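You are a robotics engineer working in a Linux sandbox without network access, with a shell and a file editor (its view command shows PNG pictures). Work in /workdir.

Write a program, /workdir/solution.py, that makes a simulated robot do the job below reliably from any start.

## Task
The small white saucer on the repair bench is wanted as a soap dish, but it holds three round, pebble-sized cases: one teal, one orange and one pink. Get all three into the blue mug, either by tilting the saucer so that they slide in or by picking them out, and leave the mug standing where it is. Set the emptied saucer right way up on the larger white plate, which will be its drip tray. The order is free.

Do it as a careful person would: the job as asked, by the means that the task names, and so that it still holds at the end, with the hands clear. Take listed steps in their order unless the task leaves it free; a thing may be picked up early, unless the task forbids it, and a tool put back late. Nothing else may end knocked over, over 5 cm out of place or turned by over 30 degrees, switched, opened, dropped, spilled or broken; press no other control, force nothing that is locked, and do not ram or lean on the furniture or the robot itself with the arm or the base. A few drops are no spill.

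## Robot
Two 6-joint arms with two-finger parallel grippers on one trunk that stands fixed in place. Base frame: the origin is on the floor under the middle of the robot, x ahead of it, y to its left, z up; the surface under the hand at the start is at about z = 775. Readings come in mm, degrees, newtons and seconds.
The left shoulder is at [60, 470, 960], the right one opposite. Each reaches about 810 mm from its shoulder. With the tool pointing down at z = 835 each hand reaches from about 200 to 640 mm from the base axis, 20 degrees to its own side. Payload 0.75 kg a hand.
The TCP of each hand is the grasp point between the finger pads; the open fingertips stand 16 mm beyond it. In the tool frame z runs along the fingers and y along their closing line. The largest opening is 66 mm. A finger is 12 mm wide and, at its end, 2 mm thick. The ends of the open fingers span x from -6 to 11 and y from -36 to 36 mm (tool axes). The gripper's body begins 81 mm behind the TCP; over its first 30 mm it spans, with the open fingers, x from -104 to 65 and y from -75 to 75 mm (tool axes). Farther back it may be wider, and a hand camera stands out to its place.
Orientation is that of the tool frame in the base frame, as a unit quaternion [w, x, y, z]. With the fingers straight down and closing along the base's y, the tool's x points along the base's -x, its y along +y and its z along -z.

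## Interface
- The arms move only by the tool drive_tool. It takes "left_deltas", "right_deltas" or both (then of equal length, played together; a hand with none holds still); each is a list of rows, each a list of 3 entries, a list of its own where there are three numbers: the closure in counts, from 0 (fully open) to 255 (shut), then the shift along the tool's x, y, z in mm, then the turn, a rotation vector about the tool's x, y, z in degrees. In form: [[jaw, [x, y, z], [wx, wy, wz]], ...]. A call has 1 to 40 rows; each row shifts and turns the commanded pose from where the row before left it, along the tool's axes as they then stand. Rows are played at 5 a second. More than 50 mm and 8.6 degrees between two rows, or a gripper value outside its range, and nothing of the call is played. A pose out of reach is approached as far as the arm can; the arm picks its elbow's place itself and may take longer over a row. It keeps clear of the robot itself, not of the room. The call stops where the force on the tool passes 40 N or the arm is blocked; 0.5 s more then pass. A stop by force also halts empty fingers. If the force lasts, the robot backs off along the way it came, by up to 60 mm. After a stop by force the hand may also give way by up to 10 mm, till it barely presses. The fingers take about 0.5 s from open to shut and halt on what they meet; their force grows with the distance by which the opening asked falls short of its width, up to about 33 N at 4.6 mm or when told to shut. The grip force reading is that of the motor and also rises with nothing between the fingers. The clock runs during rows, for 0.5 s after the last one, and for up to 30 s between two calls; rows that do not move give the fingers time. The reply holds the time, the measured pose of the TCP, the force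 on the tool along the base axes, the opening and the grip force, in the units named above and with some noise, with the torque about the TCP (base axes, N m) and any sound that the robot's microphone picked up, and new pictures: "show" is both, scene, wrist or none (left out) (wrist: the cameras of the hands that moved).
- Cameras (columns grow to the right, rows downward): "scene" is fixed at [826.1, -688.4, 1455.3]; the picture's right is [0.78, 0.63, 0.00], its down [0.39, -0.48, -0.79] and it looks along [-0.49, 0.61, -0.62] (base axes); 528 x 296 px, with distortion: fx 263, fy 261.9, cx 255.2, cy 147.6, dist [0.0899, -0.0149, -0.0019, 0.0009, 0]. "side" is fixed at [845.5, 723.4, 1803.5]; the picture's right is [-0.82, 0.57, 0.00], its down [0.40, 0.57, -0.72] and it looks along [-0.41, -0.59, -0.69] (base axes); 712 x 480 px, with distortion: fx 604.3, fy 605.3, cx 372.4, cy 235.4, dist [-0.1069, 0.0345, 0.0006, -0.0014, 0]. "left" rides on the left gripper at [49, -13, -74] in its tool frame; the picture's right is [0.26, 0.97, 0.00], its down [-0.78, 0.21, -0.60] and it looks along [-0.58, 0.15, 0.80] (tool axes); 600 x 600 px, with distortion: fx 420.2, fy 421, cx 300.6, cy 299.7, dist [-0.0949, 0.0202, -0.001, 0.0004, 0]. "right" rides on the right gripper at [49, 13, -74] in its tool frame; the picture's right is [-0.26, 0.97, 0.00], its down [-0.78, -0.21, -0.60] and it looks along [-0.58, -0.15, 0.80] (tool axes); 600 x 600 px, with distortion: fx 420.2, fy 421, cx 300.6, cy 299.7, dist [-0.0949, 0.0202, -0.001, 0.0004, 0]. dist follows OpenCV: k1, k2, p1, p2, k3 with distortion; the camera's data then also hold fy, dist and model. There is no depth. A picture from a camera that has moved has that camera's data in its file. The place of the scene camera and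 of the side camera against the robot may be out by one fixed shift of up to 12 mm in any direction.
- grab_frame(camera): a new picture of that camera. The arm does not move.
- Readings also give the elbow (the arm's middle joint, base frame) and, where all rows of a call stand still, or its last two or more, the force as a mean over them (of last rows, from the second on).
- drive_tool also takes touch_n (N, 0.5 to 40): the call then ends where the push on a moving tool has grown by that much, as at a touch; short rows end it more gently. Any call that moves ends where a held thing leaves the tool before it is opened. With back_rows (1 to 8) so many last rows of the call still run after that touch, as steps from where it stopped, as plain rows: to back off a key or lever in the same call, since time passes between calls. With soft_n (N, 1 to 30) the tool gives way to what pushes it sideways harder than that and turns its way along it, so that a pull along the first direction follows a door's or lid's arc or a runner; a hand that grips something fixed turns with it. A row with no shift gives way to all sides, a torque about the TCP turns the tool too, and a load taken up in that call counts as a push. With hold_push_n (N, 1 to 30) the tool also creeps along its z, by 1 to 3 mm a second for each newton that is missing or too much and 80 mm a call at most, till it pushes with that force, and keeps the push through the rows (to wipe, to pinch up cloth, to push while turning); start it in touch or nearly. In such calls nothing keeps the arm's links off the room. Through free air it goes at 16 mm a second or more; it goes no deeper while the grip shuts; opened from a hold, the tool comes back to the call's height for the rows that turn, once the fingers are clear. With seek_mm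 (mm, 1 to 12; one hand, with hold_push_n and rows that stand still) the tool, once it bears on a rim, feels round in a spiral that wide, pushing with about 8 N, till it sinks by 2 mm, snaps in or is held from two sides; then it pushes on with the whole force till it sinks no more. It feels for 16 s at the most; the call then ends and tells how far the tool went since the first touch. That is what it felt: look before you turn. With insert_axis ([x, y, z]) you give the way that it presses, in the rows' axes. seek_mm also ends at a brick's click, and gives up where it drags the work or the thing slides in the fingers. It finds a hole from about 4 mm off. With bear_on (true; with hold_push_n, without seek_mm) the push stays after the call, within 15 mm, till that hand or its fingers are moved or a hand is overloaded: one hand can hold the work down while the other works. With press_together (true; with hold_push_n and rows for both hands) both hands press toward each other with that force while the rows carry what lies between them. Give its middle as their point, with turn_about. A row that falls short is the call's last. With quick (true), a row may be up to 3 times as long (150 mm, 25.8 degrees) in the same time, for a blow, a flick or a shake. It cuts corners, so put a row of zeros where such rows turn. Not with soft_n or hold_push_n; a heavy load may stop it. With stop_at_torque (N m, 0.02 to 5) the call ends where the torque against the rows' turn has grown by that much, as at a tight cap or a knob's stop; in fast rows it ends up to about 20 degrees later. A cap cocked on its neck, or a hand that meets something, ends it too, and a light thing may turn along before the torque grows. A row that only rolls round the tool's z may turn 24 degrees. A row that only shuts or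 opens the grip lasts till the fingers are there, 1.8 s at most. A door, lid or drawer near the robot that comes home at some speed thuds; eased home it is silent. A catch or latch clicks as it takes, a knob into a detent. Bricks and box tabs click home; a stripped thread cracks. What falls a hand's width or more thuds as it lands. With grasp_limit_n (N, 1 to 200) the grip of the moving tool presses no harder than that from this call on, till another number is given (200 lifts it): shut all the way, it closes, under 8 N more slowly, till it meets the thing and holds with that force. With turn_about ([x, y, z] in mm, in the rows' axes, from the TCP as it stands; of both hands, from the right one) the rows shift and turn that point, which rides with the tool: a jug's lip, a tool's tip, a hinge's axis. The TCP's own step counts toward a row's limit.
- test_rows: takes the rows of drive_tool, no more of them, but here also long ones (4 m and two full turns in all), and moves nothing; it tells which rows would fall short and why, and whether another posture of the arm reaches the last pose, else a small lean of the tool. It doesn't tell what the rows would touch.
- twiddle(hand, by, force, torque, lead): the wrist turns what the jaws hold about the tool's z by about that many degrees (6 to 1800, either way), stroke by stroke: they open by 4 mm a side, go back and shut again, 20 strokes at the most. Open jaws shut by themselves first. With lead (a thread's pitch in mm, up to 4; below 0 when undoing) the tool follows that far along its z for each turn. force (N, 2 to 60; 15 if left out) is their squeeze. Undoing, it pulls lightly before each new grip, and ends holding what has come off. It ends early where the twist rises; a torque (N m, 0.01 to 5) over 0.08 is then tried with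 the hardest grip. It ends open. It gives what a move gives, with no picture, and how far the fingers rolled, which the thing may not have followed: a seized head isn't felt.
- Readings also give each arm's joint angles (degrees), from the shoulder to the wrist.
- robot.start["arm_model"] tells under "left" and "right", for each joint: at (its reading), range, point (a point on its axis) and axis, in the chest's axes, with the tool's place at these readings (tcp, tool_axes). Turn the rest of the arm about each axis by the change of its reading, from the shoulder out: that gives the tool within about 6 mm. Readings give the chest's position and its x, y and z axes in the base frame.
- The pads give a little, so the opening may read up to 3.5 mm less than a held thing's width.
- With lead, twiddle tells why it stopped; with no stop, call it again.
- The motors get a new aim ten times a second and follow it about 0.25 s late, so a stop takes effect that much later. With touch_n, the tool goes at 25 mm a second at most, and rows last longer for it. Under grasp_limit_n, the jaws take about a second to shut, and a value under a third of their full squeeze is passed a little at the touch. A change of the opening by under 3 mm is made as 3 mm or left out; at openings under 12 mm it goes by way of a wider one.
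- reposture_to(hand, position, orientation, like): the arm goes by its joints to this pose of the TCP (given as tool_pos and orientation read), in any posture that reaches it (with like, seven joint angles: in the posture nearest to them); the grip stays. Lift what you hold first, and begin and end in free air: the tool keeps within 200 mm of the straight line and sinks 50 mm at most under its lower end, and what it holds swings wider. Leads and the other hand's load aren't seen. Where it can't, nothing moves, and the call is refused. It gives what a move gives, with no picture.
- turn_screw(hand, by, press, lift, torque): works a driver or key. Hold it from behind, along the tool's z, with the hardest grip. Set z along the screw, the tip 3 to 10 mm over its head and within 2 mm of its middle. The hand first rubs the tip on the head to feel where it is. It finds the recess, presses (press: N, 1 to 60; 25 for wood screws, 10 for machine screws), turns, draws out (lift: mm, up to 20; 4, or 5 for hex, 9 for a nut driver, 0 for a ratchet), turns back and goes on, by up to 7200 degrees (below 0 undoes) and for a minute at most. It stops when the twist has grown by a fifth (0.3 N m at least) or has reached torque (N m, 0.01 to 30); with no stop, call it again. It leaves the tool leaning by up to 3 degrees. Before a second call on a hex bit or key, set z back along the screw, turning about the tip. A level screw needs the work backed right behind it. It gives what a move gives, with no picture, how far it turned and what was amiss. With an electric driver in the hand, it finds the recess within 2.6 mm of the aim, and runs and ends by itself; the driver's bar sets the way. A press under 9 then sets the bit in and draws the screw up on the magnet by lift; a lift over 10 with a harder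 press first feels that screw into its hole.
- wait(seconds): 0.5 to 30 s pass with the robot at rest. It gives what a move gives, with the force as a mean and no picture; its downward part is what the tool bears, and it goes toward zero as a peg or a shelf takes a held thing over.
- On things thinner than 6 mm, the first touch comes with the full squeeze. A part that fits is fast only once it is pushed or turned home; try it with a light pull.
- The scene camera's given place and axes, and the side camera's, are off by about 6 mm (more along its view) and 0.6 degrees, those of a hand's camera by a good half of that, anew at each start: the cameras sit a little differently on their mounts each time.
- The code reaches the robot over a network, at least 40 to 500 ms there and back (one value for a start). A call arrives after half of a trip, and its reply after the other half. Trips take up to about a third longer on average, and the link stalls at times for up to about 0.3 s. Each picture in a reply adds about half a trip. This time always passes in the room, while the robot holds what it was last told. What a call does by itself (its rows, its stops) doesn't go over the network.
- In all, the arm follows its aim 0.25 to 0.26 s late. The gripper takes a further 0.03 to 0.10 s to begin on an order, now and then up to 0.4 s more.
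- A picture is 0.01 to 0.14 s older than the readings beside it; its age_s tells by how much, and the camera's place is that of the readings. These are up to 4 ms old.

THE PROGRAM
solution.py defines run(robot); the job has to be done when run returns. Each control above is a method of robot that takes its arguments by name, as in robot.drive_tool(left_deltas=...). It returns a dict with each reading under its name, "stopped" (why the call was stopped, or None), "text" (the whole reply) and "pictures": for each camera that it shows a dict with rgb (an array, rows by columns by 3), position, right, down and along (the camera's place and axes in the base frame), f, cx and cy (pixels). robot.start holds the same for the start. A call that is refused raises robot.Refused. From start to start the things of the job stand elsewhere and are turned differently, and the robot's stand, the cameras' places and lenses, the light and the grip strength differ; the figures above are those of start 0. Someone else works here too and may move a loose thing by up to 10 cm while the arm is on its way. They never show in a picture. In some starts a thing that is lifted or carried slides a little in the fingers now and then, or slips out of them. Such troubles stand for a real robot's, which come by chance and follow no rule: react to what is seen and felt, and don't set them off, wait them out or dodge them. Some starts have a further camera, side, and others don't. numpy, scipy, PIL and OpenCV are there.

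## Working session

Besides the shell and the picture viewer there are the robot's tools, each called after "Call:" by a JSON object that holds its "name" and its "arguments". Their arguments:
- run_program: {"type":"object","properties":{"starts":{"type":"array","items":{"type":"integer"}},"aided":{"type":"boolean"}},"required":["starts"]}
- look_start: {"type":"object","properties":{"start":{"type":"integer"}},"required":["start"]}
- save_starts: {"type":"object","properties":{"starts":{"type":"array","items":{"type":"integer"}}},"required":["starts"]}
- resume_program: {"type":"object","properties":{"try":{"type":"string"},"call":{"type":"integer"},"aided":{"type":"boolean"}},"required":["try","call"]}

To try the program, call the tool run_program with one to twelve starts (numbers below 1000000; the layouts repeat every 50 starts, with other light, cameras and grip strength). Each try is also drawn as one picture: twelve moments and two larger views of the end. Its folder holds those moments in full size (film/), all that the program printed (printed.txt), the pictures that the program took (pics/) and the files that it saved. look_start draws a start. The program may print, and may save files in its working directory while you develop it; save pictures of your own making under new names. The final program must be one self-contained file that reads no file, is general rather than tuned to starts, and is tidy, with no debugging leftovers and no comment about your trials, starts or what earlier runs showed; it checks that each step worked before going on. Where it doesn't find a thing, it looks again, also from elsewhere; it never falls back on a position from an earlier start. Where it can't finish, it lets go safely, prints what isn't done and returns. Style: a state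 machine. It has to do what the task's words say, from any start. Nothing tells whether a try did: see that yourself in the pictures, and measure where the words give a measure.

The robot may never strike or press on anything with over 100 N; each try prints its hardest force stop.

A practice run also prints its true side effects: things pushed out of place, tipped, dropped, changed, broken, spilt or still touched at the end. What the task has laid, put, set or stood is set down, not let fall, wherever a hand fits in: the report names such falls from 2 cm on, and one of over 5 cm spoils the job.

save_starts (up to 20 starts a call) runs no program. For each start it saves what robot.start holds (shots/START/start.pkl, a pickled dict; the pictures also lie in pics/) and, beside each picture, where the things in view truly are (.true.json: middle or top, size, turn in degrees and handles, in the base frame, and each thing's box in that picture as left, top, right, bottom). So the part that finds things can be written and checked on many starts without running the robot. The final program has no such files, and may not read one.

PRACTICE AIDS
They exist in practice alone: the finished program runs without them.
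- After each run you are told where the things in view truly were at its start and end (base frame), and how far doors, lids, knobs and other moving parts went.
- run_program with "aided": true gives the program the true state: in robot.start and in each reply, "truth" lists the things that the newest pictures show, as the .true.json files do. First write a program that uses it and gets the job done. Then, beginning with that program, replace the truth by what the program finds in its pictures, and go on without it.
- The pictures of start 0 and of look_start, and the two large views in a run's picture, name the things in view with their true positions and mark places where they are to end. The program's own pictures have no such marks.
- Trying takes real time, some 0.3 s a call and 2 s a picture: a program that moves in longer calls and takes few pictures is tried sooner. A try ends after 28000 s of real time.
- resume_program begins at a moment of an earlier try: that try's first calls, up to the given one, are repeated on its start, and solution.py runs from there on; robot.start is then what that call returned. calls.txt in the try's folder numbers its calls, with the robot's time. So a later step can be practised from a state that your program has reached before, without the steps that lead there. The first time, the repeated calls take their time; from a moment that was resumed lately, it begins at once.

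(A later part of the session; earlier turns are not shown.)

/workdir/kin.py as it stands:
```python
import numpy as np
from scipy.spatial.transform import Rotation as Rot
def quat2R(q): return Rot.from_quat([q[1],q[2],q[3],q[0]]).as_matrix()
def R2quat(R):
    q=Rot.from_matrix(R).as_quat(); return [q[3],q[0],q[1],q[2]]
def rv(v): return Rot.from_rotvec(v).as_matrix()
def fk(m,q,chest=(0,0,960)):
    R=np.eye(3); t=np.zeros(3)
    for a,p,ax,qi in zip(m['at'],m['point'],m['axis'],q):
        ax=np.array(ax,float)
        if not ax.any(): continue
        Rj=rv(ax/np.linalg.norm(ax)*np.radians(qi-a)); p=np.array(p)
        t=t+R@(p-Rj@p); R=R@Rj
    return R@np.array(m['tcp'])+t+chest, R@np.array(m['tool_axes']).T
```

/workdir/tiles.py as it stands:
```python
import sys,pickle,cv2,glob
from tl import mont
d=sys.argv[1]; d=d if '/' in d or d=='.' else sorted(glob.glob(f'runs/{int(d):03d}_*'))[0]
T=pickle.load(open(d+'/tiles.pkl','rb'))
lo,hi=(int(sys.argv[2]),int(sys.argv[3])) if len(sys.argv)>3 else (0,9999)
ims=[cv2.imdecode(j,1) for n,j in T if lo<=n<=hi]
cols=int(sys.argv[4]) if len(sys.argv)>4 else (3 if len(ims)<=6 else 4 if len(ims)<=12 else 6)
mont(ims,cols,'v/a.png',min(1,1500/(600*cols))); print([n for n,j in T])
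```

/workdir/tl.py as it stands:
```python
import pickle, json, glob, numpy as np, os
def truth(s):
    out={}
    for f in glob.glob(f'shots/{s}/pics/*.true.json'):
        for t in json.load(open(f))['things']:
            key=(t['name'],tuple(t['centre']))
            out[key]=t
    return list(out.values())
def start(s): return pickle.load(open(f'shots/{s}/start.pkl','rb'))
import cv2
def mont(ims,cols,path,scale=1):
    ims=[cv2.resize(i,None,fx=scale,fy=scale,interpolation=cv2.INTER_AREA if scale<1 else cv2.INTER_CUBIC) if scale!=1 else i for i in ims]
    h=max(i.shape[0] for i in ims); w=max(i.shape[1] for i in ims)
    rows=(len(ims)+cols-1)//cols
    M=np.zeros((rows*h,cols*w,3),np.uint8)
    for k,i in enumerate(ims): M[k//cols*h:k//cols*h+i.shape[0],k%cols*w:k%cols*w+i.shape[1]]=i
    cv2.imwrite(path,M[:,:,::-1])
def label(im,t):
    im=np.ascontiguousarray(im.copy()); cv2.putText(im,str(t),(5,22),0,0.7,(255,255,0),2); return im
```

```bash
cd /workdir; head -75 runs/007_start0/printed.txt; python3 tiles.py 7
```

```text
STATE _truth_survey
STATE inspect
   [1] t=3.7 r n=8 p [ 307.5 -403.3 1077.6] q [ 15 -19 106   0  93   0] F [11  5  6] w 66.0 0.1  
   [2] t=6.5 l n=10 p [ 366.6   29.4 1052.8] q [55 32 46  0 92  3] F [-15  21 -10] w 66.0 0.1  
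   [3] t=7.8 l n=2 p [ 366.9   29.1 1052.8] q [55 32 45  0 92  3] F [-14  20 -11] w 66.0 0.1  PIC
      saucer [487.9 -71.9 847.3] tilt [ 1.4 -2.8] m 1.00 s 1.00 sd [0.5 0.4 0.8 0.4 0.4] 0.0s
      -> [478.1 -76.8 844.3] skew [-1.5  0.2  0.   1.5  0.3 -0.3] mount [ 47.3 -12.8 -70.4]
      teal [ 483.9 -104.3  839.1] tilt [ 2.3 -2. ] m 1.00 s 0.66 sd [1.9 2.  2.9 3.8 3.3] 0.1s
      orange [506.5 -71.2 836.8] tilt [-0.7  3.6] m 1.00 s 0.83 sd [1.5 1.2 2.5 2.6 3.2] 0.4s
      pink [464.1 -69.4 841.5] tilt [1.3 2.8] m 1.00 s 0.63 sd [1.3 1.4 2.9 3.4 3.4] 0.1s
STATE pick
      PLAN teal left -1.18 posture [-48.8 583.1 839.1 -18.8 -40.9  24.8] 3.7s
   [4] t=16.2 l n=9 p [463.  -32.6 921.9] q [ 45  38  71  36  34 -52] F [ 2 -3  6] w 48.1 0.1  
   [5] t=17.4 l n=2 p [462.8 -32.4 921.3] q [ 45  38  71  36  34 -52] F [ 1 -3  6] w 48.1 0.0  PIC
      saucer [470.  -71.  838.9] tilt [ 2.3 -2.4] m 0.82 s 0.52 sd [1.2 0.9 0.5 0.3 0.6] 0.2s
      -> [468.7 -73.5 840.1] skew [-3.   1.3  0.   0.2 -1.3 -2.5] mount [ 47.3 -12.8 -70.4]
      teal [ 475.1 -104.2  840.4] tilt [1.2 2.4] m 0.89 s 0.56 sd [0.7 1.7 0.8 2.1 1.4] 0.2s
   [6] t=21.5 l n=6 p [466.7 -74.4 873.4] q [ 48  49  60  33  34 -47] F [-16  18   3] w 48.1 0.2  
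   [7] t=22.8 l n=2 p [466.8 -74.6 873.6] q [ 48  49  60  33  34 -47] F [-14  16   2] w 48.1 0.1  PIC
      saucer [474.3 -82.2 837.1] tilt [0.6 0.8] m 0.84 s 0.34 sd [0.8 4.4 0.6 0.9 0.6] 0.3s
      -> [474.7 -82.4 837.2] skew [-3.1  1.   0.   0.1 -1.4 -2.1] mount [ 47.3 -12.8 -70.4]
      teal [ 475.5 -101.   842.8] tilt [0.3 1.4] m 0.88 s 0.51 sd [0.4 1.  0.4 1.3 0.8] 0.3s
   [8] t=25.9 l n=7 p [477.4 -99.6 854.3] q [ 49  57  49  30  35 -43] F [-18  20   6] w 48.1 0.0  
   [9] t=27.3 l n=3 p [ 477.8 -100.7  853.2] q [ 49  57  49  31  34 -44] F [-2  3  8] w 48.1 0.0  
   [10] t=28.8 l n=3 p [ 477.9 -101.3  850.8] q [ 49  57  49  32  34 -45] F [-11  13  12] w 48.1 0.2  
left over [-3.   4.4 -4. ]
   [11] t=30.0 l n=2 p [ 478.1 -101.3  850.8] q [ 49  57  49  32  34 -45] F [-11  10  10] w 47.8 0.1  PIC
      teal [ 476.  -106.3  842.4] tilt [0.2 2.5] m 0.59 s 0.54 sd [2.4 3.6 0.7 1.  1.3] 0.4s
at grasp [11.3 -2.7 15.3] [14.4 -1.4 11.2]
   [12] t=32.7 l n=5 p [ 478.3 -101.4  848.9] q [ 49  58  49  32  34 -46] F [-6  8  9] w 33.1 32.8  
   [13] t=35.3 l n=9 p [469.5 -82.7 899.4] q [ 48  50  51  27  42 -40] F [ 21 -24  -4] w 33.1 33.1  
STATE deposit
   [14] t=39.6 l n=17 p [411.5 224.5 959. ] q [35 16 88  0 77 -1] F [13 -9 -1] w 33.1 32.8  
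   [15] t=40.8 l n=2 p [411.4 225.  958.7] q [35 16 88  0 77 -1] F [ 15 -10  -1] w 33.1 33.0  PIC
      mug [407.8 222.9 877.7] tilt [0.4 2.1] m 0.94 s 0.56 sd [0.1 0.1 0.9 1.5 2.2] 0.0s
      -> [408.3 222.7 877.6] skew [-2.9  0.8  0.   0.2 -1.5 -2.3] mount [ 47.3 -12.8 -70.4]
   [16] t=42.9 l n=5 p [410.2 222.7 930.3] q [35 17 93  0 70  0] F [ 2 -2  7] w 33.1 32.8  
   [17] t=44.1 l n=2 p [410.  222.8 929.9] q [35 17 93  0 70  0] F [ 1 -1  5] w 33.1 32.8  PIC
      mug [407.1 222.9 876.6] tilt [0.3 1. ] m 0.92 s 0.77 sd [0.1 0.1 0.4 0.7 0.7] 0.0s
      -> [407.8 222.7 876.5] skew [-2.6  0.5  0.   0.3 -1.8 -2.5] mount [ 47.3 -12.8 -70.4]
   [18] t=47.3 l n=10 p [413.7 220.2 879.3] q [35 21 96  0 61  0] F [ 2 -2  5] w 33.1 32.9  
   [19] t=48.5 l n=2 p [413.4 220.2 878. ] q [35 21 97  0 61  0] F [ 3 -1  7] w 33.1 33.0  
left over [-3.1  1.8 -0.4]
   [20] t=49.7 l n=2 p [413.1 220.3 877.6] q [35 21 97  0 61  0] F [2 0 6] w 33.1 33.0  PIC
   [21] t=52.2 l n=5 p [412.2 220.1 875.9] q [35 21 97  0 61  0] F [ 0 -1  4] w 40.2 0.1  
   [22] t=54.1 l n=5 p [409.1 221.8 946.1] q [35 17 89  0 76  0] F [ 0 -1 -8] w 40.2 0.1  
   [23] t=55.5 l n=2 p [409.6 222.4 948.5] q [35 17 88  1 76  0] F [-1  1 -8] w 66.0 0.1  PIC
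      mug [408.8 222.5 876.6] tilt [ 1.1 -1. ] m 0.90 s 1.00 sd [0.1 0.1 0.4 0.8 0.8] 0.0s
      -> [408.1 221.8 876.6] skew [-3.   0.6  0.   0.7 -1.8 -2.2] mount [ 47.3 -12.8 -70.4]
in mug True
STATE inspect
   [24] t=58.7 l n=10 p [ 361.9   20.9 1048. ] q [56 33 44  0 93  3] F [-14  22 -10] w 66.0 0.1  
   [25] t=59.9 l n=2 p [ 361.9   20.6 1048.2] q [56 33 44  0 92  3] F [-12  20  -8] w 66.0 0.0  PIC
      saucer [479.1 -76.2 847.7] tilt [0.5 2.7] m 1.00 s 1.00 sd [0.5 0.4 0.8 0.4 0.4] 0.0s
      -> [485.2 -78.  852.3] skew [-2.   0.5  0.   0.4 -3.1 -1.7] mount [ 47.3 -12.8 -70.4]
      orange [515.8 -71.9 844. ] tilt [0.  2.7] m 0.99 s 0.85 sd [1.6 1.1 2.4 2.4 3. ] 0.1s
      pink [472.8 -72.4 846. ] tilt [2.3 4.4] m 1.00 s 0.85 sd [1.1 1.  2.2 2.4 2.7] 0.0s
STATE pick
      PLAN orange right -1.98 posture [ 44.7 547.  844.  -11.1 -16.7  33.6] 1.1s
   [26] t=65.7 l n=17 p [ 302.7  405.8 1076.2] q [ 14 -20 108   1  93  -1] F [12 -3  5] w 66.0 0.1  
   [27] t=70.1 r n=17 p [482.6 -80.9 945.5] q [ 47  35  62 -12  67  39] F [-15 -18  -4] w 48.1 0.1  
   [28] t=71.3 r n=2 p [482.6 -80.6 945.7] q [ 47  35  62 -12  67  39] F [-14 -16  -4] w 48.1 0.0  PIC
      saucer [469.9 -50.9 847.7] tilt [ 6.2 -0.5] m 0.98 s 0.46 sd [2.6 1.  0.9 1.4 1.9] 0.3s
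      -> [468.4 -59.7 845.7] skew [-1.4  2.1  0.   2.3  0.9 -0.8] mount [ 46.9   9.8 -67.6]
      orange [495.1 -46.4 843.8] tilt [3.7 0.4] m 0.92 s 0.92 sd [0.8 0.3 0.6 1.3 2.8] 0.0s
Traceback (most recent call last):
  File "solution.py", line 877, in run
    try: _run(_Spy(robot))
         ~~~~^^^^^^^^^^^^^
  File "solution.py", line 824, in run
    Job(robot).run()
    ~~~~~~~~~~~~~~^^
  File "solution.py", line 820, in run
    state = state()
  File "solution.py", line 775, in pick
[3, 5, 7, 11, 15, 17, 20, 23, 25, 28]
```

View /workdir/v/a.png

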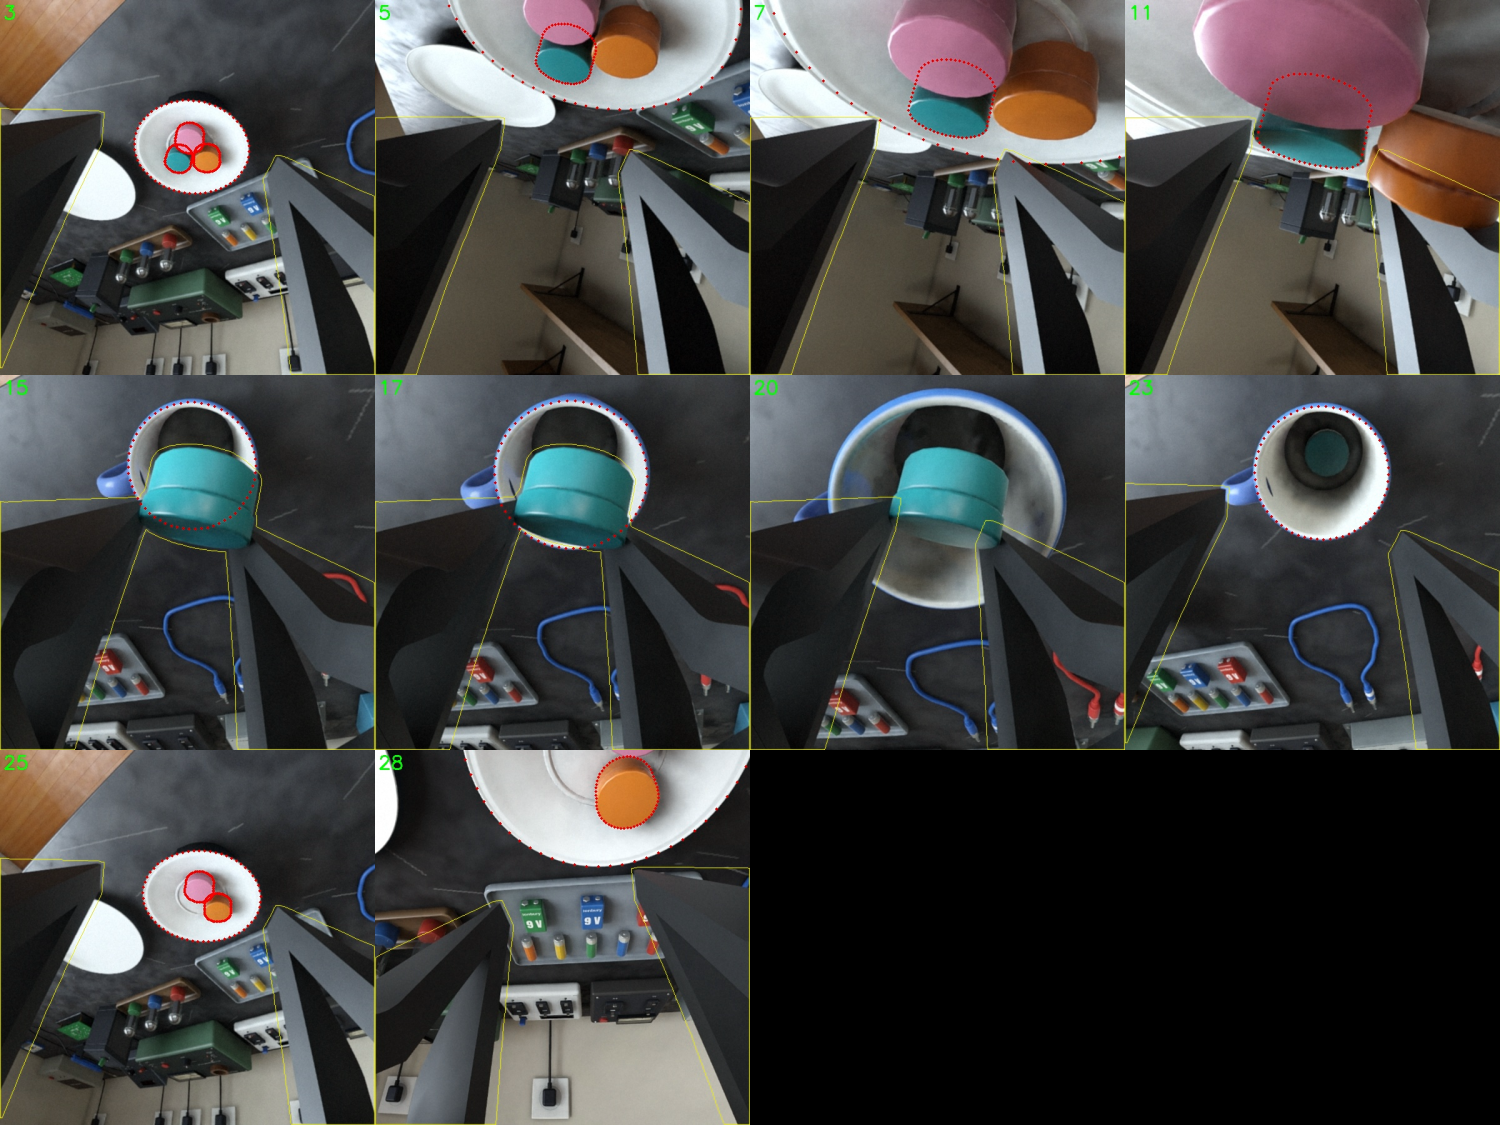

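```bash
cd /workdir; cat > lag.py <<'EOF'
import sys,pickle,glob,numpy as np
from scipy.spatial.transform import Rotation as Rot
from scipy.optimize import least_squares
from kin import *
np.set_printoptions(precision=2,suppress=True,linewidth=220,sign=' ',floatmode='fixed')
I=[0,1,3,4,5,6]
def ik(m,p,R,q0,chest):
    def full(x): q=np.zeros(7); q[I]=x; return q
    def f(x):
        pp,RR=fk(m,full(x),chest); return np.r_[pp-p,200*Rot.from_matrix(RR@R.T).as_rotvec()]
    return least_squares(f,np.array(q0)[I]).x
def series(n):
    d=sorted(glob.glob(f'runs/{int(n):03d}_*'))[0]; L=pickle.load(open(d+'/log.pkl','rb')); st=L[0][2]
    aim={h:(np.array(st[h+'_tool_pos']),quat2R(st[h+'_orientation'])) for h in('left','right')}
    prev={h:np.array(st[h+'_joint angles'])[I] for h in aim}; pm={h:prev[h].copy() for h in aim}
    for i,(k,kw,o) in enumerate(L):
        if k!='drive_tool': continue
        h='left' if 'left_deltas' in kw else 'right'; p,R=aim[h]; m=st['arm_model'][h]; ch=np.array(st['chest position'])
        for j,s,w in kw[h+'_deltas']: p=p+R@s; R=R@rv(np.radians(w))
        pr,Rr=np.array(o[h+'_tool_pos']),quat2R(o[h+'_orientation'])
        if o['stopped']: p,R=pr,Rr
        aim[h]=(p,R); q=ik(m,p,R,o[h+'_joint angles'],ch); qm=ik(m,pr,Rr,o[h+'_joint angles'],ch)
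        yield i,h,q,qm,q-prev[h],qm-pm[h],pr-p,o
        prev[h]=q; pm[h]=qm
if __name__=='__main__':
    for i,h,q,qm,dq,dm,e,o in series(sys.argv[1]):
        print(f'{i:3d}',h[0],'q',qm.round().astype(int),'dcmd',dq,'lag',qm-q,'e',e.round(1),o['stopped'] or '')
EOF
python3 lag.py 7
```

```text
Traceback (most recent call last):
  File "/workdir/lag.py", line 26, in <module>
    for i,h,q,qm,dq,dm,e,o in series(sys.argv[1]):
                              ~~~~~~^^^^^^^^^^^^^
  File "/workdir/lag.py", line 13, in series
    d=sorted(glob.glob(f'runs/{int(n):03d}_*'))[0]; L=pickle.load(open(d+'/log.pkl','rb')); st=L[0][2]
                                                                  ~~~~^^^^^^^^^^^^^^^^^^^
FileNotFoundError: [Errno 2] No such file or directory: 'runs/007_start0/log.pkl'
```

```bash
cd /workdir; ls -la runs/007_start0 runs/004_start0 | head -40; tail -3 runs/007_start0/printed.txt; cat runs/007_start0/calls.txt | cut -c1-250 | head; ls runs/007_start0/pics | head -30
```

```text
runs/004_start0:
total 10648
drwxr-xr-x 4 agent agent    4096 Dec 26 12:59 .
drwxr-xr-x 7 agent agent    4096 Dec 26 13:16 ..
-rw-r--r-- 1 agent agent     260 Jan  1  1970 calls.txt
drwxr-xr-x 2 agent agent    4096 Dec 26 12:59 film
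-rw-r--r-- 1 agent agent 1093191 Jan  1  1970 film.png
-rw-r--r-- 1 agent agent 9778297 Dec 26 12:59 log.pkl
drwxr-xr-x 2 agent agent    4096 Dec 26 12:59 pics
-rw-r--r-- 1 agent agent    2788 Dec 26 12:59 printed.txt
-rw-r--r-- 1 agent agent    3265 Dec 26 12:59 solution.py

runs/007_start0:
total 2560
drwxr-xr-x 4 agent agent    4096 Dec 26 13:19 .
drwxr-xr-x 7 agent agent    4096 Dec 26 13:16 ..
-rw-r--r-- 1 agent agent     576 Jan  1  1970 calls.txt
drwxr-xr-x 2 agent agent    4096 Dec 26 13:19 film
-rw-r--r-- 1 agent agent 1482538 Jan  1  1970 film.png
drwxr-xr-x 2 agent agent    4096 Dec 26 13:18 pics
-rw-r--r-- 1 agent agent    5808 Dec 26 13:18 printed.txt
-rw-r--r-- 1 agent agent   42464 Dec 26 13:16 solution.py
-rw-r--r-- 1 agent agent 1061178 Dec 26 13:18 tiles.pkl
  File "solution.py", line 775, in pick
    raise Setback(f"the {name} case is not where it was")
<run_path>.Setback: the orange case is not where it was
1 3.7 s drive_tool
2 6.5 s drive_tool
3 7.8 s drive_tool
4 16.2 s drive_tool
5 17.4 s drive_tool
6 21.5 s drive_tool
7 22.8 s drive_tool
8 25.9 s drive_tool
9 27.3 s drive_tool
10 28.8 s drive_tool
000_left.json
000_left.png
000_right.json
000_right.png
000_scene.json
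000_scene.png
000_side.json
000_side.png
004_left.json
004_left.png
007_left.json
007_left.png
010_left.json
010_left.png
015_left.json
015_left.png
021_left.json
021_left.png
023_left.json
023_left.png
027_left.json
027_left.png
031_left.json
031_left.png
033_left.json
033_left.png
038_right.json
038_right.png
```

```bash
cd /workdir; cat > lag0.py <<'EOF'
from lag import *
from tl import start
for d,s in (('006_start10',10),('005_start0',0),('003_start2',2)):
    L=pickle.load(open(f'runs/{d}/log.pkl','rb')); st=start(s); ch=np.array(st['chest position'])
    prev={h:np.array(st[h+'_joint angles'])[I] for h in('left','right')}
    print(d)
    for tag,h,p,R,o in L:
        m=st['arm_model'][h]; pr,Rr=np.array(o[h+'_tool_pos']),quat2R(o[h+'_orientation'])
        q=ik(m,p,R,o[h+'_joint angles'],ch); qm=ik(m,pr,Rr,o[h+'_joint angles'],ch)
        print(f'{tag:9s}',h[0],'q',qm.round().astype(int),'dcmd',q-prev[h],'lag',qm-q,'e',(pr-p).round(1)); prev[h]=q
EOF
python3 lag0.py | cut -c1-190
```

```text
006_start10
park      r q [ 17 -20 107   0  94  16] dcmd [-32.78 -20.04  28.49  -0.32  -8.36 -32.74] lag [ 0.25 -0.17  0.46  0.17  0.27  0.14] e [-3.10  0.80 -1.60]
hover570  l q [ 49  31  64   0  55   0] dcmd [-12.19   9.85   3.60  -0.10 -44.00 -61.14] lag [ 0.14 -1.09  0.32 -0.16  0.31  0.47] e [-2.40  1.30  8.70]
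near      l q [ 49  43  56   0  51   0] dcmd [-0.00 11.43 -7.78  0.00 -3.65 -0.00] lag [ 0.20 -0.52  0.24 -0.13  0.18  0.43] e [-2.20 -0.40  3.90]
at        l q [ 49  49  50   0  51   0] dcmd [-0.00  6.28 -5.90  0.00 -0.38 -0.00] lag [ 0.20 -0.67  0.54 -0.21  0.21  0.52] e [-2.60  0.30  3.70]
fix       l q [ 49  50  49   0  51   0] dcmd [-0.18  0.75 -0.71  0.12 -0.04 -0.23] lag [ 0.16 -0.50  0.23 -0.06  0.30  0.41] e [-2.00 -0.30  3.70]
fix       l q [ 49  50  50   0  50   0] dcmd [ 0.00 -0.23  0.43 -0.00 -0.21  0.01] lag [ 0.09 -0.26 -0.07  0.01  0.08  0.26] e [-0.60 -1.00  3.30]
fix       l q [ 49  50  51   0  50   0] dcmd [ 0.06 -0.46  0.80 -0.04 -0.34  0.08] lag [ 0.05  0.11  0.11  0.08 -0.09  0.23] e [-0.80 -0.30 -1.90]
up4       l q [ 49  50  50   0  51   0] dcmd [ 0.04 -0.25 -1.30 -0.03  1.55  0.05] lag [-0.03  0.47  0.44  0.08 -0.25  0.21] e [-0.90  1.20 -8.00]
up4       l q [ 49  50  48   0  52   0] dcmd [ 0.08  0.11 -1.38 -0.05  1.27  0.11] lag [-0.11  0.32  0.27  0.14 -0.19  0.11] e [ 0.10  1.20 -5.30]
up4       l q [ 49  50  48   0  52   0] dcmd [ 0.08 -0.10  0.72 -0.05 -0.61  0.10] lag [-0.17  0.48 -0.32  0.18  0.24  0.03] e [ 1.00  1.00 -3.80]
up4       l q [ 49  50  49   0  52   0] dcmd [ 0.06 -0.15  0.58 -0.04 -0.43  0.08] lag [-0.19  0.57  0.13  0.19 -0.04  0.01] e [ 0.60  1.90 -7.40]
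back4     l q [ 49  50  51   0  51   0] dcmd [ 0.02 -1.07  1.33 -0.01 -0.26  0.03] lag [-0.19  1.60  0.46  0.25 -0.12  0.01] e [ -1.20   3.60 -21.30]
back4     l q [ 49  50  49   0  54   0] dcmd [-0.02  0.20 -3.06  0.02  2.86 -0.03] lag [-0.15  1.36  1.17  0.22 -0.59  0.07] e [ -1.70   3.80 -22.70]
back4     l q [ 49  50  48   0  54   0] dcmd [-0.03  0.10 -0.46  0.02  0.36 -0.04] lag [-0.13  1.28  1.04  0.21 -0.39  0.10] e [ -1.90   3.60 -21.30]
hover585  l q [ 49  38  57   0  57   0] dcmd [ -0.12 -12.86  10.26   0.07   2.59  -0.14] lag [-0.08  1.89 -0.07  0.16 -0.53  0.07] e [  1.80  -1.40 -19.20]
near      l q [ 49  47  48   0  55   0] dcmd [-0.00 12.02 -9.38  0.00 -2.64 -0.00] lag [ 0.01 -0.54  0.27  0.04  0.30  0.22] e [-1.20  0.90  3.80]
at        l q [ 49  54  42   0  55   0] dcmd [-0.00  7.01 -7.56  0.00  0.55 -0.00] lag [ 0.01 -1.06  1.31  0.10 -0.12  0.19] e [-2.10  1.90  3.60]
fix       l q [ 49  55  40   0  55   0] dcmd [-0.03  1.25 -1.73  0.02  0.48 -0.04] lag [ 0.04 -1.10  1.39  0.08 -0.69  0.30] e [-1.40  0.40  4.60]
fix       l q [ 49  55  40   0  55   0] dcmd [-0.04 -0.61  1.38  0.02 -0.77 -0.05] lag [ 0.09 -0.40  0.03 -0.02  0.11  0.38] e [-0.70 -0.70  4.30]
fix       l q [ 49  55  41   0  54   0] dcmd [-0.03 -0.52  0.95  0.02 -0.43 -0.03] lag [ 0.10  0.19  0.07 -0.03  0.01  0.33] e [-1.20 -0.30 -2.80]
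up4       l q [ 49  55  40   0  56   0] dcmd [-0.01 -0.10 -1.94  0.01  2.04 -0.01] lag [ 0.09  0.29  0.72  0.01 -0.35  0.35] e [-2.00  0.60 -7.80]
up4       l q [ 49  55  38   0  57   0] dcmd [ 0.01  0.38 -1.68 -0.00  1.31  0.01] lag [ 0.09 -0.10  0.95 -0.01 -0.46  0.48] e [-1.90  0.50 -4.60]
up4       l q [ 49  55  38   0  57   0] dcmd [-0.00  0.02  0.57  0.00 -0.59 -0.00] lag [ 0.11 -0.14  0.38 -0.08  0.05  0.51] e [-1.60  0.20 -1.10]
up4       l q [ 49  55  38   0  56   0] dcmd [ 0.00 -0.08  0.82 -0.00 -0.74  0.00] lag [ 0.07 -0.21 -0.07 -0.02  0.05  0.40] e [-0.40 -0.70  2.90]
back4     l q [ 49  55  43   0  54   0] dcmd [ 0.03 -1.97  4.57 -0.02 -2.60  0.03] lag [ 0.04  1.73 -0.49 -0.02  0.21  0.41] e [ -1.20   0.80 -17.30]
back4     l q [ 49  55  40   0  57   0] dcmd [ 0.04  0.04 -3.95 -0.02  3.91  0.05] lag [ 0.01  1.76  0.34 -0.09 -0.23  0.45] e [ -1.50   2.00 -22.70]
back4     l q [ 49  55  38   0  59   0] dcmd [ 0.06  0.39 -1.78 -0.03  1.39  0.07] lag [-0.07  1.48  0.49  0.02 -0.24  0.34] e [ -1.00   2.30 -20.40]
hover595  l q [ 49  41  52   0  59   0] dcmd [ -0.02 -15.07  14.88   0.01   0.20  -0.02] lag [-0.13  2.19 -0.58  0.08 -0.16  0.21] e [  2.70  -1.30 -20.00]
near      l q [ 49  50  43   0  57   0] dcmd [ -0.00  12.72 -11.05   0.00  -1.66  -0.00] lag [-0.04 -1.09  1.35  0.07 -0.23  0.16] e [-1.70  2.30  3.70]
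at        l q [ 49  58  33   0  59   0] dcmd [-0.00  8.12 -9.92  0.00  1.80 -0.00] lag [-0.03 -1.14  1.35  0.12 -0.61  0.22] e [-0.60  0.70  5.30]
fix       l q [ 49  60  31   0  59   0] dcmd [ 0.00  0.52 -0.01 -0.00 -0.51  0.00] lag [ 0.00 -0.37 -0.25  0.10  0.21  0.26] e [ 0.20 -0.70  5.80]
fix       l q [ 49  59  32   0  59   0] dcmd [-0.03 -0.78  1.62  0.02 -0.84 -0.04] lag [ 0.03  0.35 -0.62  0.02  0.55  0.24] e [-0.40 -0.10 -0.80]
fix       l q [ 49  60  31   0  60   0] dcmd [-0.01  0.34 -1.93  0.00  1.59 -0.01] lag [ 0.08  0.16  0.05 -0.11 -0.01  0.49] e [-0.70 -0.20 -2.20]
up4       l q [ 49  60  30   0  61   0] dcmd [-0.02  0.09 -1.20  0.01  1.12 -0.03] lag [ 0.09  0.06  0.21 -0.12 -0.07  0.50] e [-0.80 -0.10 -2.00]
up4       l q [ 49  60  30   0  61   0] dcmd [-0.01  0.09 -0.14  0.01  0.05 -0.01] lag [ 0.08  0.04  0.15 -0.11 -0.01  0.49] e [-0.80 -0.10 -1.60]
up4       l q [ 49  60  29   0  61   0] dcmd [ 0.01  0.01  0.06 -0.00 -0.07  0.01] lag [ 0.06  0.11 -0.66 -0.02  0.32  0.40] e [ 0.00 -1.10  2.70]
up4       l q [ 49  60  33   0  59   0] dcmd [-0.01 -0.74  2.27  0.00 -1.53 -0.01] lag [ 0.08  0.73  1.14 -0.04 -0.42  0.45] e [ -2.90   2.10 -15.90]
back4     l q [ 49  60  29   0  62   0] dcmd [-0.01  0.36 -4.25  0.00  3.90 -0.01] lag [ 0.08  0.40  1.43 -0.07 -0.75  0.41] e [ -2.00   1.20 -13.40]
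back4     l q [ 49  59  31   0  61   0] dcmd [ 0.01 -0.82  2.08 -0.00 -1.26  0.01] lag [ 0.07  1.01  0.78 -0.09 -0.44  0.46] e [ -1.80   1.20 -16.70]
back4     l q [ 49  60  29   0  62   0] dcmd [ 0.01  0.03 -0.68 -0.01  0.66  0.02] lag [ 0.06  1.21  0.17 -0.08 -0.03  0.45] e [ -1.50   1.00 -15.60]
away      l q [ 27  -8 112   1  77  -3] dcmd [-21.52 -67.52  82.64  -0.03  14.88  -2.51] lag [-0.42  0.70  0.04  0.79 -0.43 -0.73] e [ 1.40 -1.20 -3.90]
low       l q [ 26  10 125   1  44  -5] dcmd [ -1.64  19.44  13.56  -0.00 -33.00  -1.64] lag [ 0.29 -0.44 -0.37  0.75 -0.10 -0.51] e [ 2.10 -4.90  3.90]
touch     l q [ 26  17 126   1  36  -6] dcmd [  0.00   9.69   1.64   0.00 -11.33  -0.00] lag [ 0.09 -3.50 -0.83  1.05  3.29 -1.38] e [ 4.20 -5.00 22.30]
zero      l q [ 26  17 126   1  36  -6] dcmd [ 0.09 -3.50 -0.83  1.05  3.29 -1.38] lag [-0.00 -0.02 -0.00 -0.00  0.02  0.00] e [ 0.00  0.00  0.10]
up60      l q [ 26   8 124   1  47  -5] dcmd [-0.00 -8.98 -2.53 -0.21 11.51  0.28] lag [-0.06  0.82  0.80  0.14 -0.48  0.09] e [-5.00  2.40 -7.80]
down30    l q [ 26  11 125   1  42  -5] dcmd [ 0.00  4.26  1.57  0.09 -5.82 -0.13] lag [ 0.06 -0.53 -0.57 -0.01  0.51  0.44] e [ 3.10 -1.90  5.10]
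up        l q [ 26   1 118   1  61  -5] dcmd [ -0.00 -12.11  -7.45  -0.22  19.56   0.35] lag [-0.03  1.33  0.26  0.06 -0.09  0.18] e [-2.00  1.00 -8.80]
005_start0
p0        r q [  22   10  101    0   69    0] dcmd [ -7.19   4.33  17.99  -0.10 -22.88 -29.46] lag [ 0.04 -0.19 -0.77  0.19  0.11  0.14] e [ 3.20  2.30  5.10]
p1        r q [  22   19  110    0   50    0] dcmd [ -0.00   9.35   9.27   0.00 -18.62  -0.00] lag [-0.04 -0.61 -0.56  0.38  0.30 -0.22] e [ 3.50  2.30  6.40]
jaw40     r q [  22   19  111    0   50    0] dcmd [ 0.00 -0.00  0.00  0.00 -0.00  0.00] lag [-0.08 -0.42 -0.41  0.44  0.18 -0.19] e [ 2.60  1.80  4.50]
jaw80     r q [  22   19  111    0   50    0] dcmd [ 0.00  0.00 -0.00 -0.00  0.00  0.00] lag [ 0.02 -0.39 -0.40  0.12  0.06  0.12] e [ 2.90  1.70  4.20]
jaw120    r q [  22   19  111    0   50    0] dcmd [-0.00 -0.00  0.00  0.00 -0.00 -0.00] lag [ 0.02 -0.33 -0.37  0.15  0.09  0.23] e [ 2.50  1.60  3.70]
jaw160    r q [  22   19  111    0   50    0] dcmd [ 0.00  0.00 -0.00  0.00  0.00  0.00] lag [-0.01 -0.34 -0.28  0.30 -0.01 -0.25] e [ 2.20  1.70  3.40]
jaw200    r q [  22   19  111    0   50    0] dcmd [-0.00  0.00  0.00 -0.00  0.00 -0.00] lag [ 0.00 -0.28 -0.33  0.33  0.09 -0.26] e [ 2.00  1.80  3.20]
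jaw240    r q [  22   19  111    0   50    0] dcmd [-0.00 -0.00  0.00 -0.00 -0.00 -0.00] lag [ 0.06 -0.24 -0.34  0.03  0.11  0.10] e [ 2.10  1.40  3.00]
jaw0      r q [  22   19  111    0   50    0] dcmd [ 0.00 -0.00 -0.00 -0.00  0.00  0.00] lag [ 0.10 -0.20 -0.36  0.06  0.20  0.12] e [ 1.70  1.60  2.80]
up        r q [ 22   9  96   0  77   0] dcmd [  0.00 -12.11 -15.51   0.00  27.62   0.00] lag [ 0.04  1.40  0.36  0.11 -0.03  0.08] e [ -1.30   0.20 -11.30]
lpose     l q [ 57   1 108  -3  18   4] dcmd [ -3.96 -19.42  50.27  -4.38 -85.46 -55.52] lag [-0.10  1.12 -0.32  0.80  0.34 -0.64] e [ 1.20 -1.80 -8.50]
g125      r q [ 45  40  39   0 100 -80] dcmd [ 22.69  33.89 -56.61  -0.05  22.68 -80.00] lag [-0.24 -0.69  0.59 -0.22  0.03  0.01] e [ 0.60 -3.60  3.40]
see125    l q [ 57   1 108  -3  18   4] dcmd [ 0.00  0.00  0.00  0.00  0.00  0.00] lag [-0.10  1.12 -0.32  0.80  0.34 -0.64] e [ 1.20 -1.80 -8.50]
g80       r q [ 45  41  37   0 101 -35] dcmd [-0.00  0.05 -0.09  0.02  0.07 45.00] lag [-0.05  0.34 -1.30 -0.12  0.97 -0.42] e [ 0.70 -0.50  3.50]
see80     l q [ 57   1 108  -3  18   4] dcmd [ 0.00  0.00  0.00  0.00  0.00  0.00] lag [-0.10  1.12 -0.32  0.80  0.34 -0.64] e [ 1.20 -1.80 -8.50]
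g35       r q [  45   41   38    0  101   10] dcmd [-0.01  0.03 -0.06  0.03  0.03 45.00] lag [ 0.08  0.16 -0.96 -0.32  0.71 -0.04] e [ 0.30 -0.20  3.50]
see35     l q [ 57   1 108  -3  18   4] dcmd [ 0.00  0.00  0.00  0.00  0.00  0.00] lag [-0.10  1.12 -0.32  0.80  0.34 -0.64] e [ 1.20 -1.80 -8.50]
g-10      r q [  45   41   38    0  101   55] dcmd [-0.01 -0.01  0.01  0.03 -0.02 44.99] lag [ 0.10  0.30 -0.52 -0.39  0.50 -0.32] e [ 0.10 -0.40 -0.10]
see-10    l q [ 57   1 108  -3  18   4] dcmd [ 0.00  0.00  0.00  0.00  0.00  0.00] lag [-0.10  1.12 -0.32  0.80  0.34 -0.64] e [ 1.20 -1.80 -8.50]
g-55      r q [  45   42   38    0  101  100] dcmd [-0.01 -0.04  0.07  0.01 -0.07 44.99] lag [ 0.19  0.48 -0.43 -0.43  0.54 -0.27] e [-0.50 -0.10 -2.30]
see-55    l q [ 57   1 108  -3  18   4] dcmd [ 0.00  0.00  0.00  0.00  0.00  0.00] lag [-0.10  1.12 -0.32  0.80  0.34 -0.64] e [ 1.20 -1.80 -8.50]
g-100     r q [  45   42   39    0  100  145] dcmd [ 0.00 -0.05  0.09 -0.02 -0.07 45.00] lag [ 0.18  0.48  0.13 -0.43 -0.23  0.09] e [ 0.40  0.70 -5.20]
see-100   l q [ 57   1 108  -3  18   4] dcmd [ 0.00  0.00  0.00  0.00  0.00  0.00] lag [-0.10  1.12 -0.32  0.80  0.34 -0.64] e [ 1.20 -1.80 -8.50]
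g-100     r q [  45   41   38    0  100  100] dcmd [ -0.00   0.05  -0.09   0.02   0.07 -45.00] lag [ 0.13  0.36 -0.47 -0.33  0.38  0.51] e [ 0.00  0.20 -0.90]
seeopen   l q [ 57   1 108  -3  18   4] dcmd [ 0.00  0.00  0.00  0.00  0.00  0.00] lag [-0.10  1.12 -0.32  0.80  0.34 -0.64] e [ 1.20 -1.80 -8.50]
003_start2
park      r q [ 16 -20 107   0  93  16] dcmd [-33.98 -28.87  27.11  -0.33   1.63 -33.96] lag [-0.48  0.40  0.22  0.64 -0.45 -0.56] e [ 1.60  0.60 -2.90]
still     r q [ 16 -20 107   0  93  16] dcmd [ 0.00 -0.00 -0.00 -0.00  0.00  0.00] lag [-0.64  0.32  0.40  0.67 -0.44 -0.61] e [ 1.00 -0.20 -3.50]
still     r q [ 16 -20 107   0  93  16] dcmd [ 0.00  0.00  0.00  0.00  0.00  0.00] lag [-0.66  0.36  0.39  0.70 -0.36 -0.50] e [ 0.80 -0.20 -3.60]
look0     l q [ 50  29  54   0  97   0] dcmd [-10.48  16.61 -16.63   0.00  -0.63 -59.82] lag [ 0.20 -0.45  0.10 -0.05  0.25  0.30] e [-2.30  0.30  3.40]
still     l q [ 50  29  54   0  97   0] dcmd [-0.00 -0.00  0.00  0.00  0.00  0.00] lag [ 0.15 -0.46  0.08  0.06  0.22  0.27] e [-2.20  0.20  3.50]
still     l q [ 50  29  54   0  97   0] dcmd [ 0.00  0.00  0.00  0.00  0.00  0.00] lag [ 0.14 -0.42  0.00  0.06  0.26  0.26] e [-2.00  0.20  3.60]
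look1     l q [ 49  36  51   0  93   0] dcmd [-0.00  7.31 -2.91  0.00 -4.40 -0.00] lag [ 0.06 -0.16 -0.22  0.04  0.74  0.18] e [-1.80  1.00  2.60]
jaw60     l q [ 49  36  51   0  93   0] dcmd [ 0.00  0.00 -0.00  0.00  0.00  0.00] lag [ 0.03 -0.22 -0.13 -0.06  0.50  0.25] e [-1.00  1.00  2.70]
jaw120    l q [ 49  36  51   0  93   0] dcmd [-0.00 -0.00  0.00 -0.00 -0.00 -0.00] lag [ 0.01 -0.09 -0.32 -0.05  0.30  0.23] e [-0.00  0.10  2.50]
jaw180    l q [ 49  36  51   0  93   0] dcmd [-0.00  0.00 -0.00  0.00  0.00 -0.00] lag [-0.02 -0.11 -0.28 -0.00  0.39 -0.16] e [-0.20  0.50  2.50]
jaw255    l q [ 49  36  51   0  92   0] dcmd [ 0.00 -0.00  0.00  0.00  0.00  0.00] lag [-0.06 -0.10 -0.24  0.07 -0.06 -0.20] e [ 0.90 -0.50  2.20]
jaw0      l q [ 49  36  51   0  93   0] dcmd [-0.00  0.00  0.00 -0.00  0.00 -0.00] lag [-0.09 -0.04 -0.39  0.05  0.53 -0.23] e [ 0.10  0.90  2.40]
look2     l q [ 49  28  76   0  58   0] dcmd [  0.00 -10.45  25.74  -0.01 -35.29   0.00] lag [-0.08  1.78 -0.60  0.16  0.54 -0.34] e [  0.50  -0.10 -13.80]
look3     l q [ 49  31  80   0  39   0] dcmd [ -0.00   5.55   3.61  -0.01 -19.16   0.01] lag [-0.03 -0.57 -0.33  0.36  0.46 -0.47] e [ 0.10 -1.00  7.20]
up        l q [49 24 80  0 48 -1] dcmd [ 0.00 -8.52 -1.83  0.00 10.34 -0.00] lag [-0.07  1.26  1.34  0.30 -0.30 -0.51] e [ -3.00   3.40 -21.00]
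roll90    l q [ 49  24  79   0  49 -89] dcmd [  0.00  -0.01   0.02  -0.06  -0.06 -89.96] lag [-0.05  1.12  0.22 -0.09  0.16  0.60] e [ -0.10   1.40 -12.80]
roll170   l q [  49   24   79    0   49 -170] dcmd [ -0.01  -0.00   0.01   0.06  -0.05 -80.04] lag [-0.03  1.05 -0.16  0.21  0.37 -0.18] e [-0.30 -0.00 -9.90]
look4     l q [  49   30   77    0   39 -170] dcmd [-0.00  7.49 -2.59 -0.01 -9.89  0.01] lag [-0.02 -0.54  0.51  0.07  0.33 -0.08] e [-1.90  2.30  1.40]
look5     l q [  49   37   73    0   36 -170] dcmd [-0.00  6.60 -3.55 -0.00 -3.04  0.00] lag [ 0.06 -0.44  0.32 -0.07  0.57  0.09] e [-2.10  1.70  1.40]
up        l q [ 50  24  76   0  52 -90] dcmd [  0.01 -14.78   3.37  -0.05  16.46  80.03] lag [ 0.13  1.71 -0.41  0.15  0.10 -0.33] e [  0.20  -2.80 -14.20]
mug0      l q [ 44  16  82   0  84   0] dcmd [-5.81 -8.11  6.65  0.08 31.50 89.96] lag [ 0.11  1.75 -0.86  0.17  0.15 -0.37] e [ 2.10 -3.90 -8.70]
mug1      l q [ 44  23  79   0  77   0] dcmd [-0.00  9.95 -3.50  0.00 -6.45 -0.00] lag [ 0.06 -0.58  0.31  0.20  0.43 -0.30] e [-2.80  1.10  3.10]
mug2      l q [ 44  29  76   0  75   0] dcmd [-0.00  5.48 -3.12  0.00 -2.36 -0.00] lag [ 0.10 -0.60  0.17  0.20  0.61 -0.16] e [-2.80  0.60  4.30]
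park      l q [ 35 -11  99   0  93   4] dcmd [ -8.26 -41.80  23.67   0.00  18.13   5.33] lag [-0.45  0.95 -0.50  0.48 -0.14 -0.81] e [ 3.70 -1.80 -2.30]
rlook0    r q [ 47  21  67   0  92   0] dcmd [ 30.56  41.86 -40.91   0.22  -1.38 -16.29] lag [-0.15 -0.74  0.75  0.12 -0.31  0.05] e [-1.00 -2.20  2.10]
rlook1    r q [  47   14  102    0   36    0] dcmd [  0.00  -8.96  36.35  -0.01 -57.39   0.01] lag [ 0.03  1.52 -0.44  0.23  0.59 -0.04] e [ -0.60   0.40 -11.30]
rlook2    r q [ 47  12 125   0 -13   0] dcmd [  0.00  -0.03  23.67   0.04 -48.64  -0.05] lag [ 0.18 -0.46 -0.75  0.03  0.83  0.01] e [ 1.10  3.30  6.30]
rlook3    r q [ 47  19 123  -1 -17   1] dcmd [-0.00  7.30 -3.70 -0.01 -3.61  0.01] lag [ 0.00 -0.74  0.34 -0.81  0.50  0.70] e [-1.90 -0.90  3.00]
up        r q [ 47   3 122  -4   2   4] dcmd [  0.00 -17.89  -1.41  -0.25  19.31   0.25] lag [-0.05  1.26  0.68 -3.96 -0.43  4.13] e [ -0.90  -2.20 -14.30]
```

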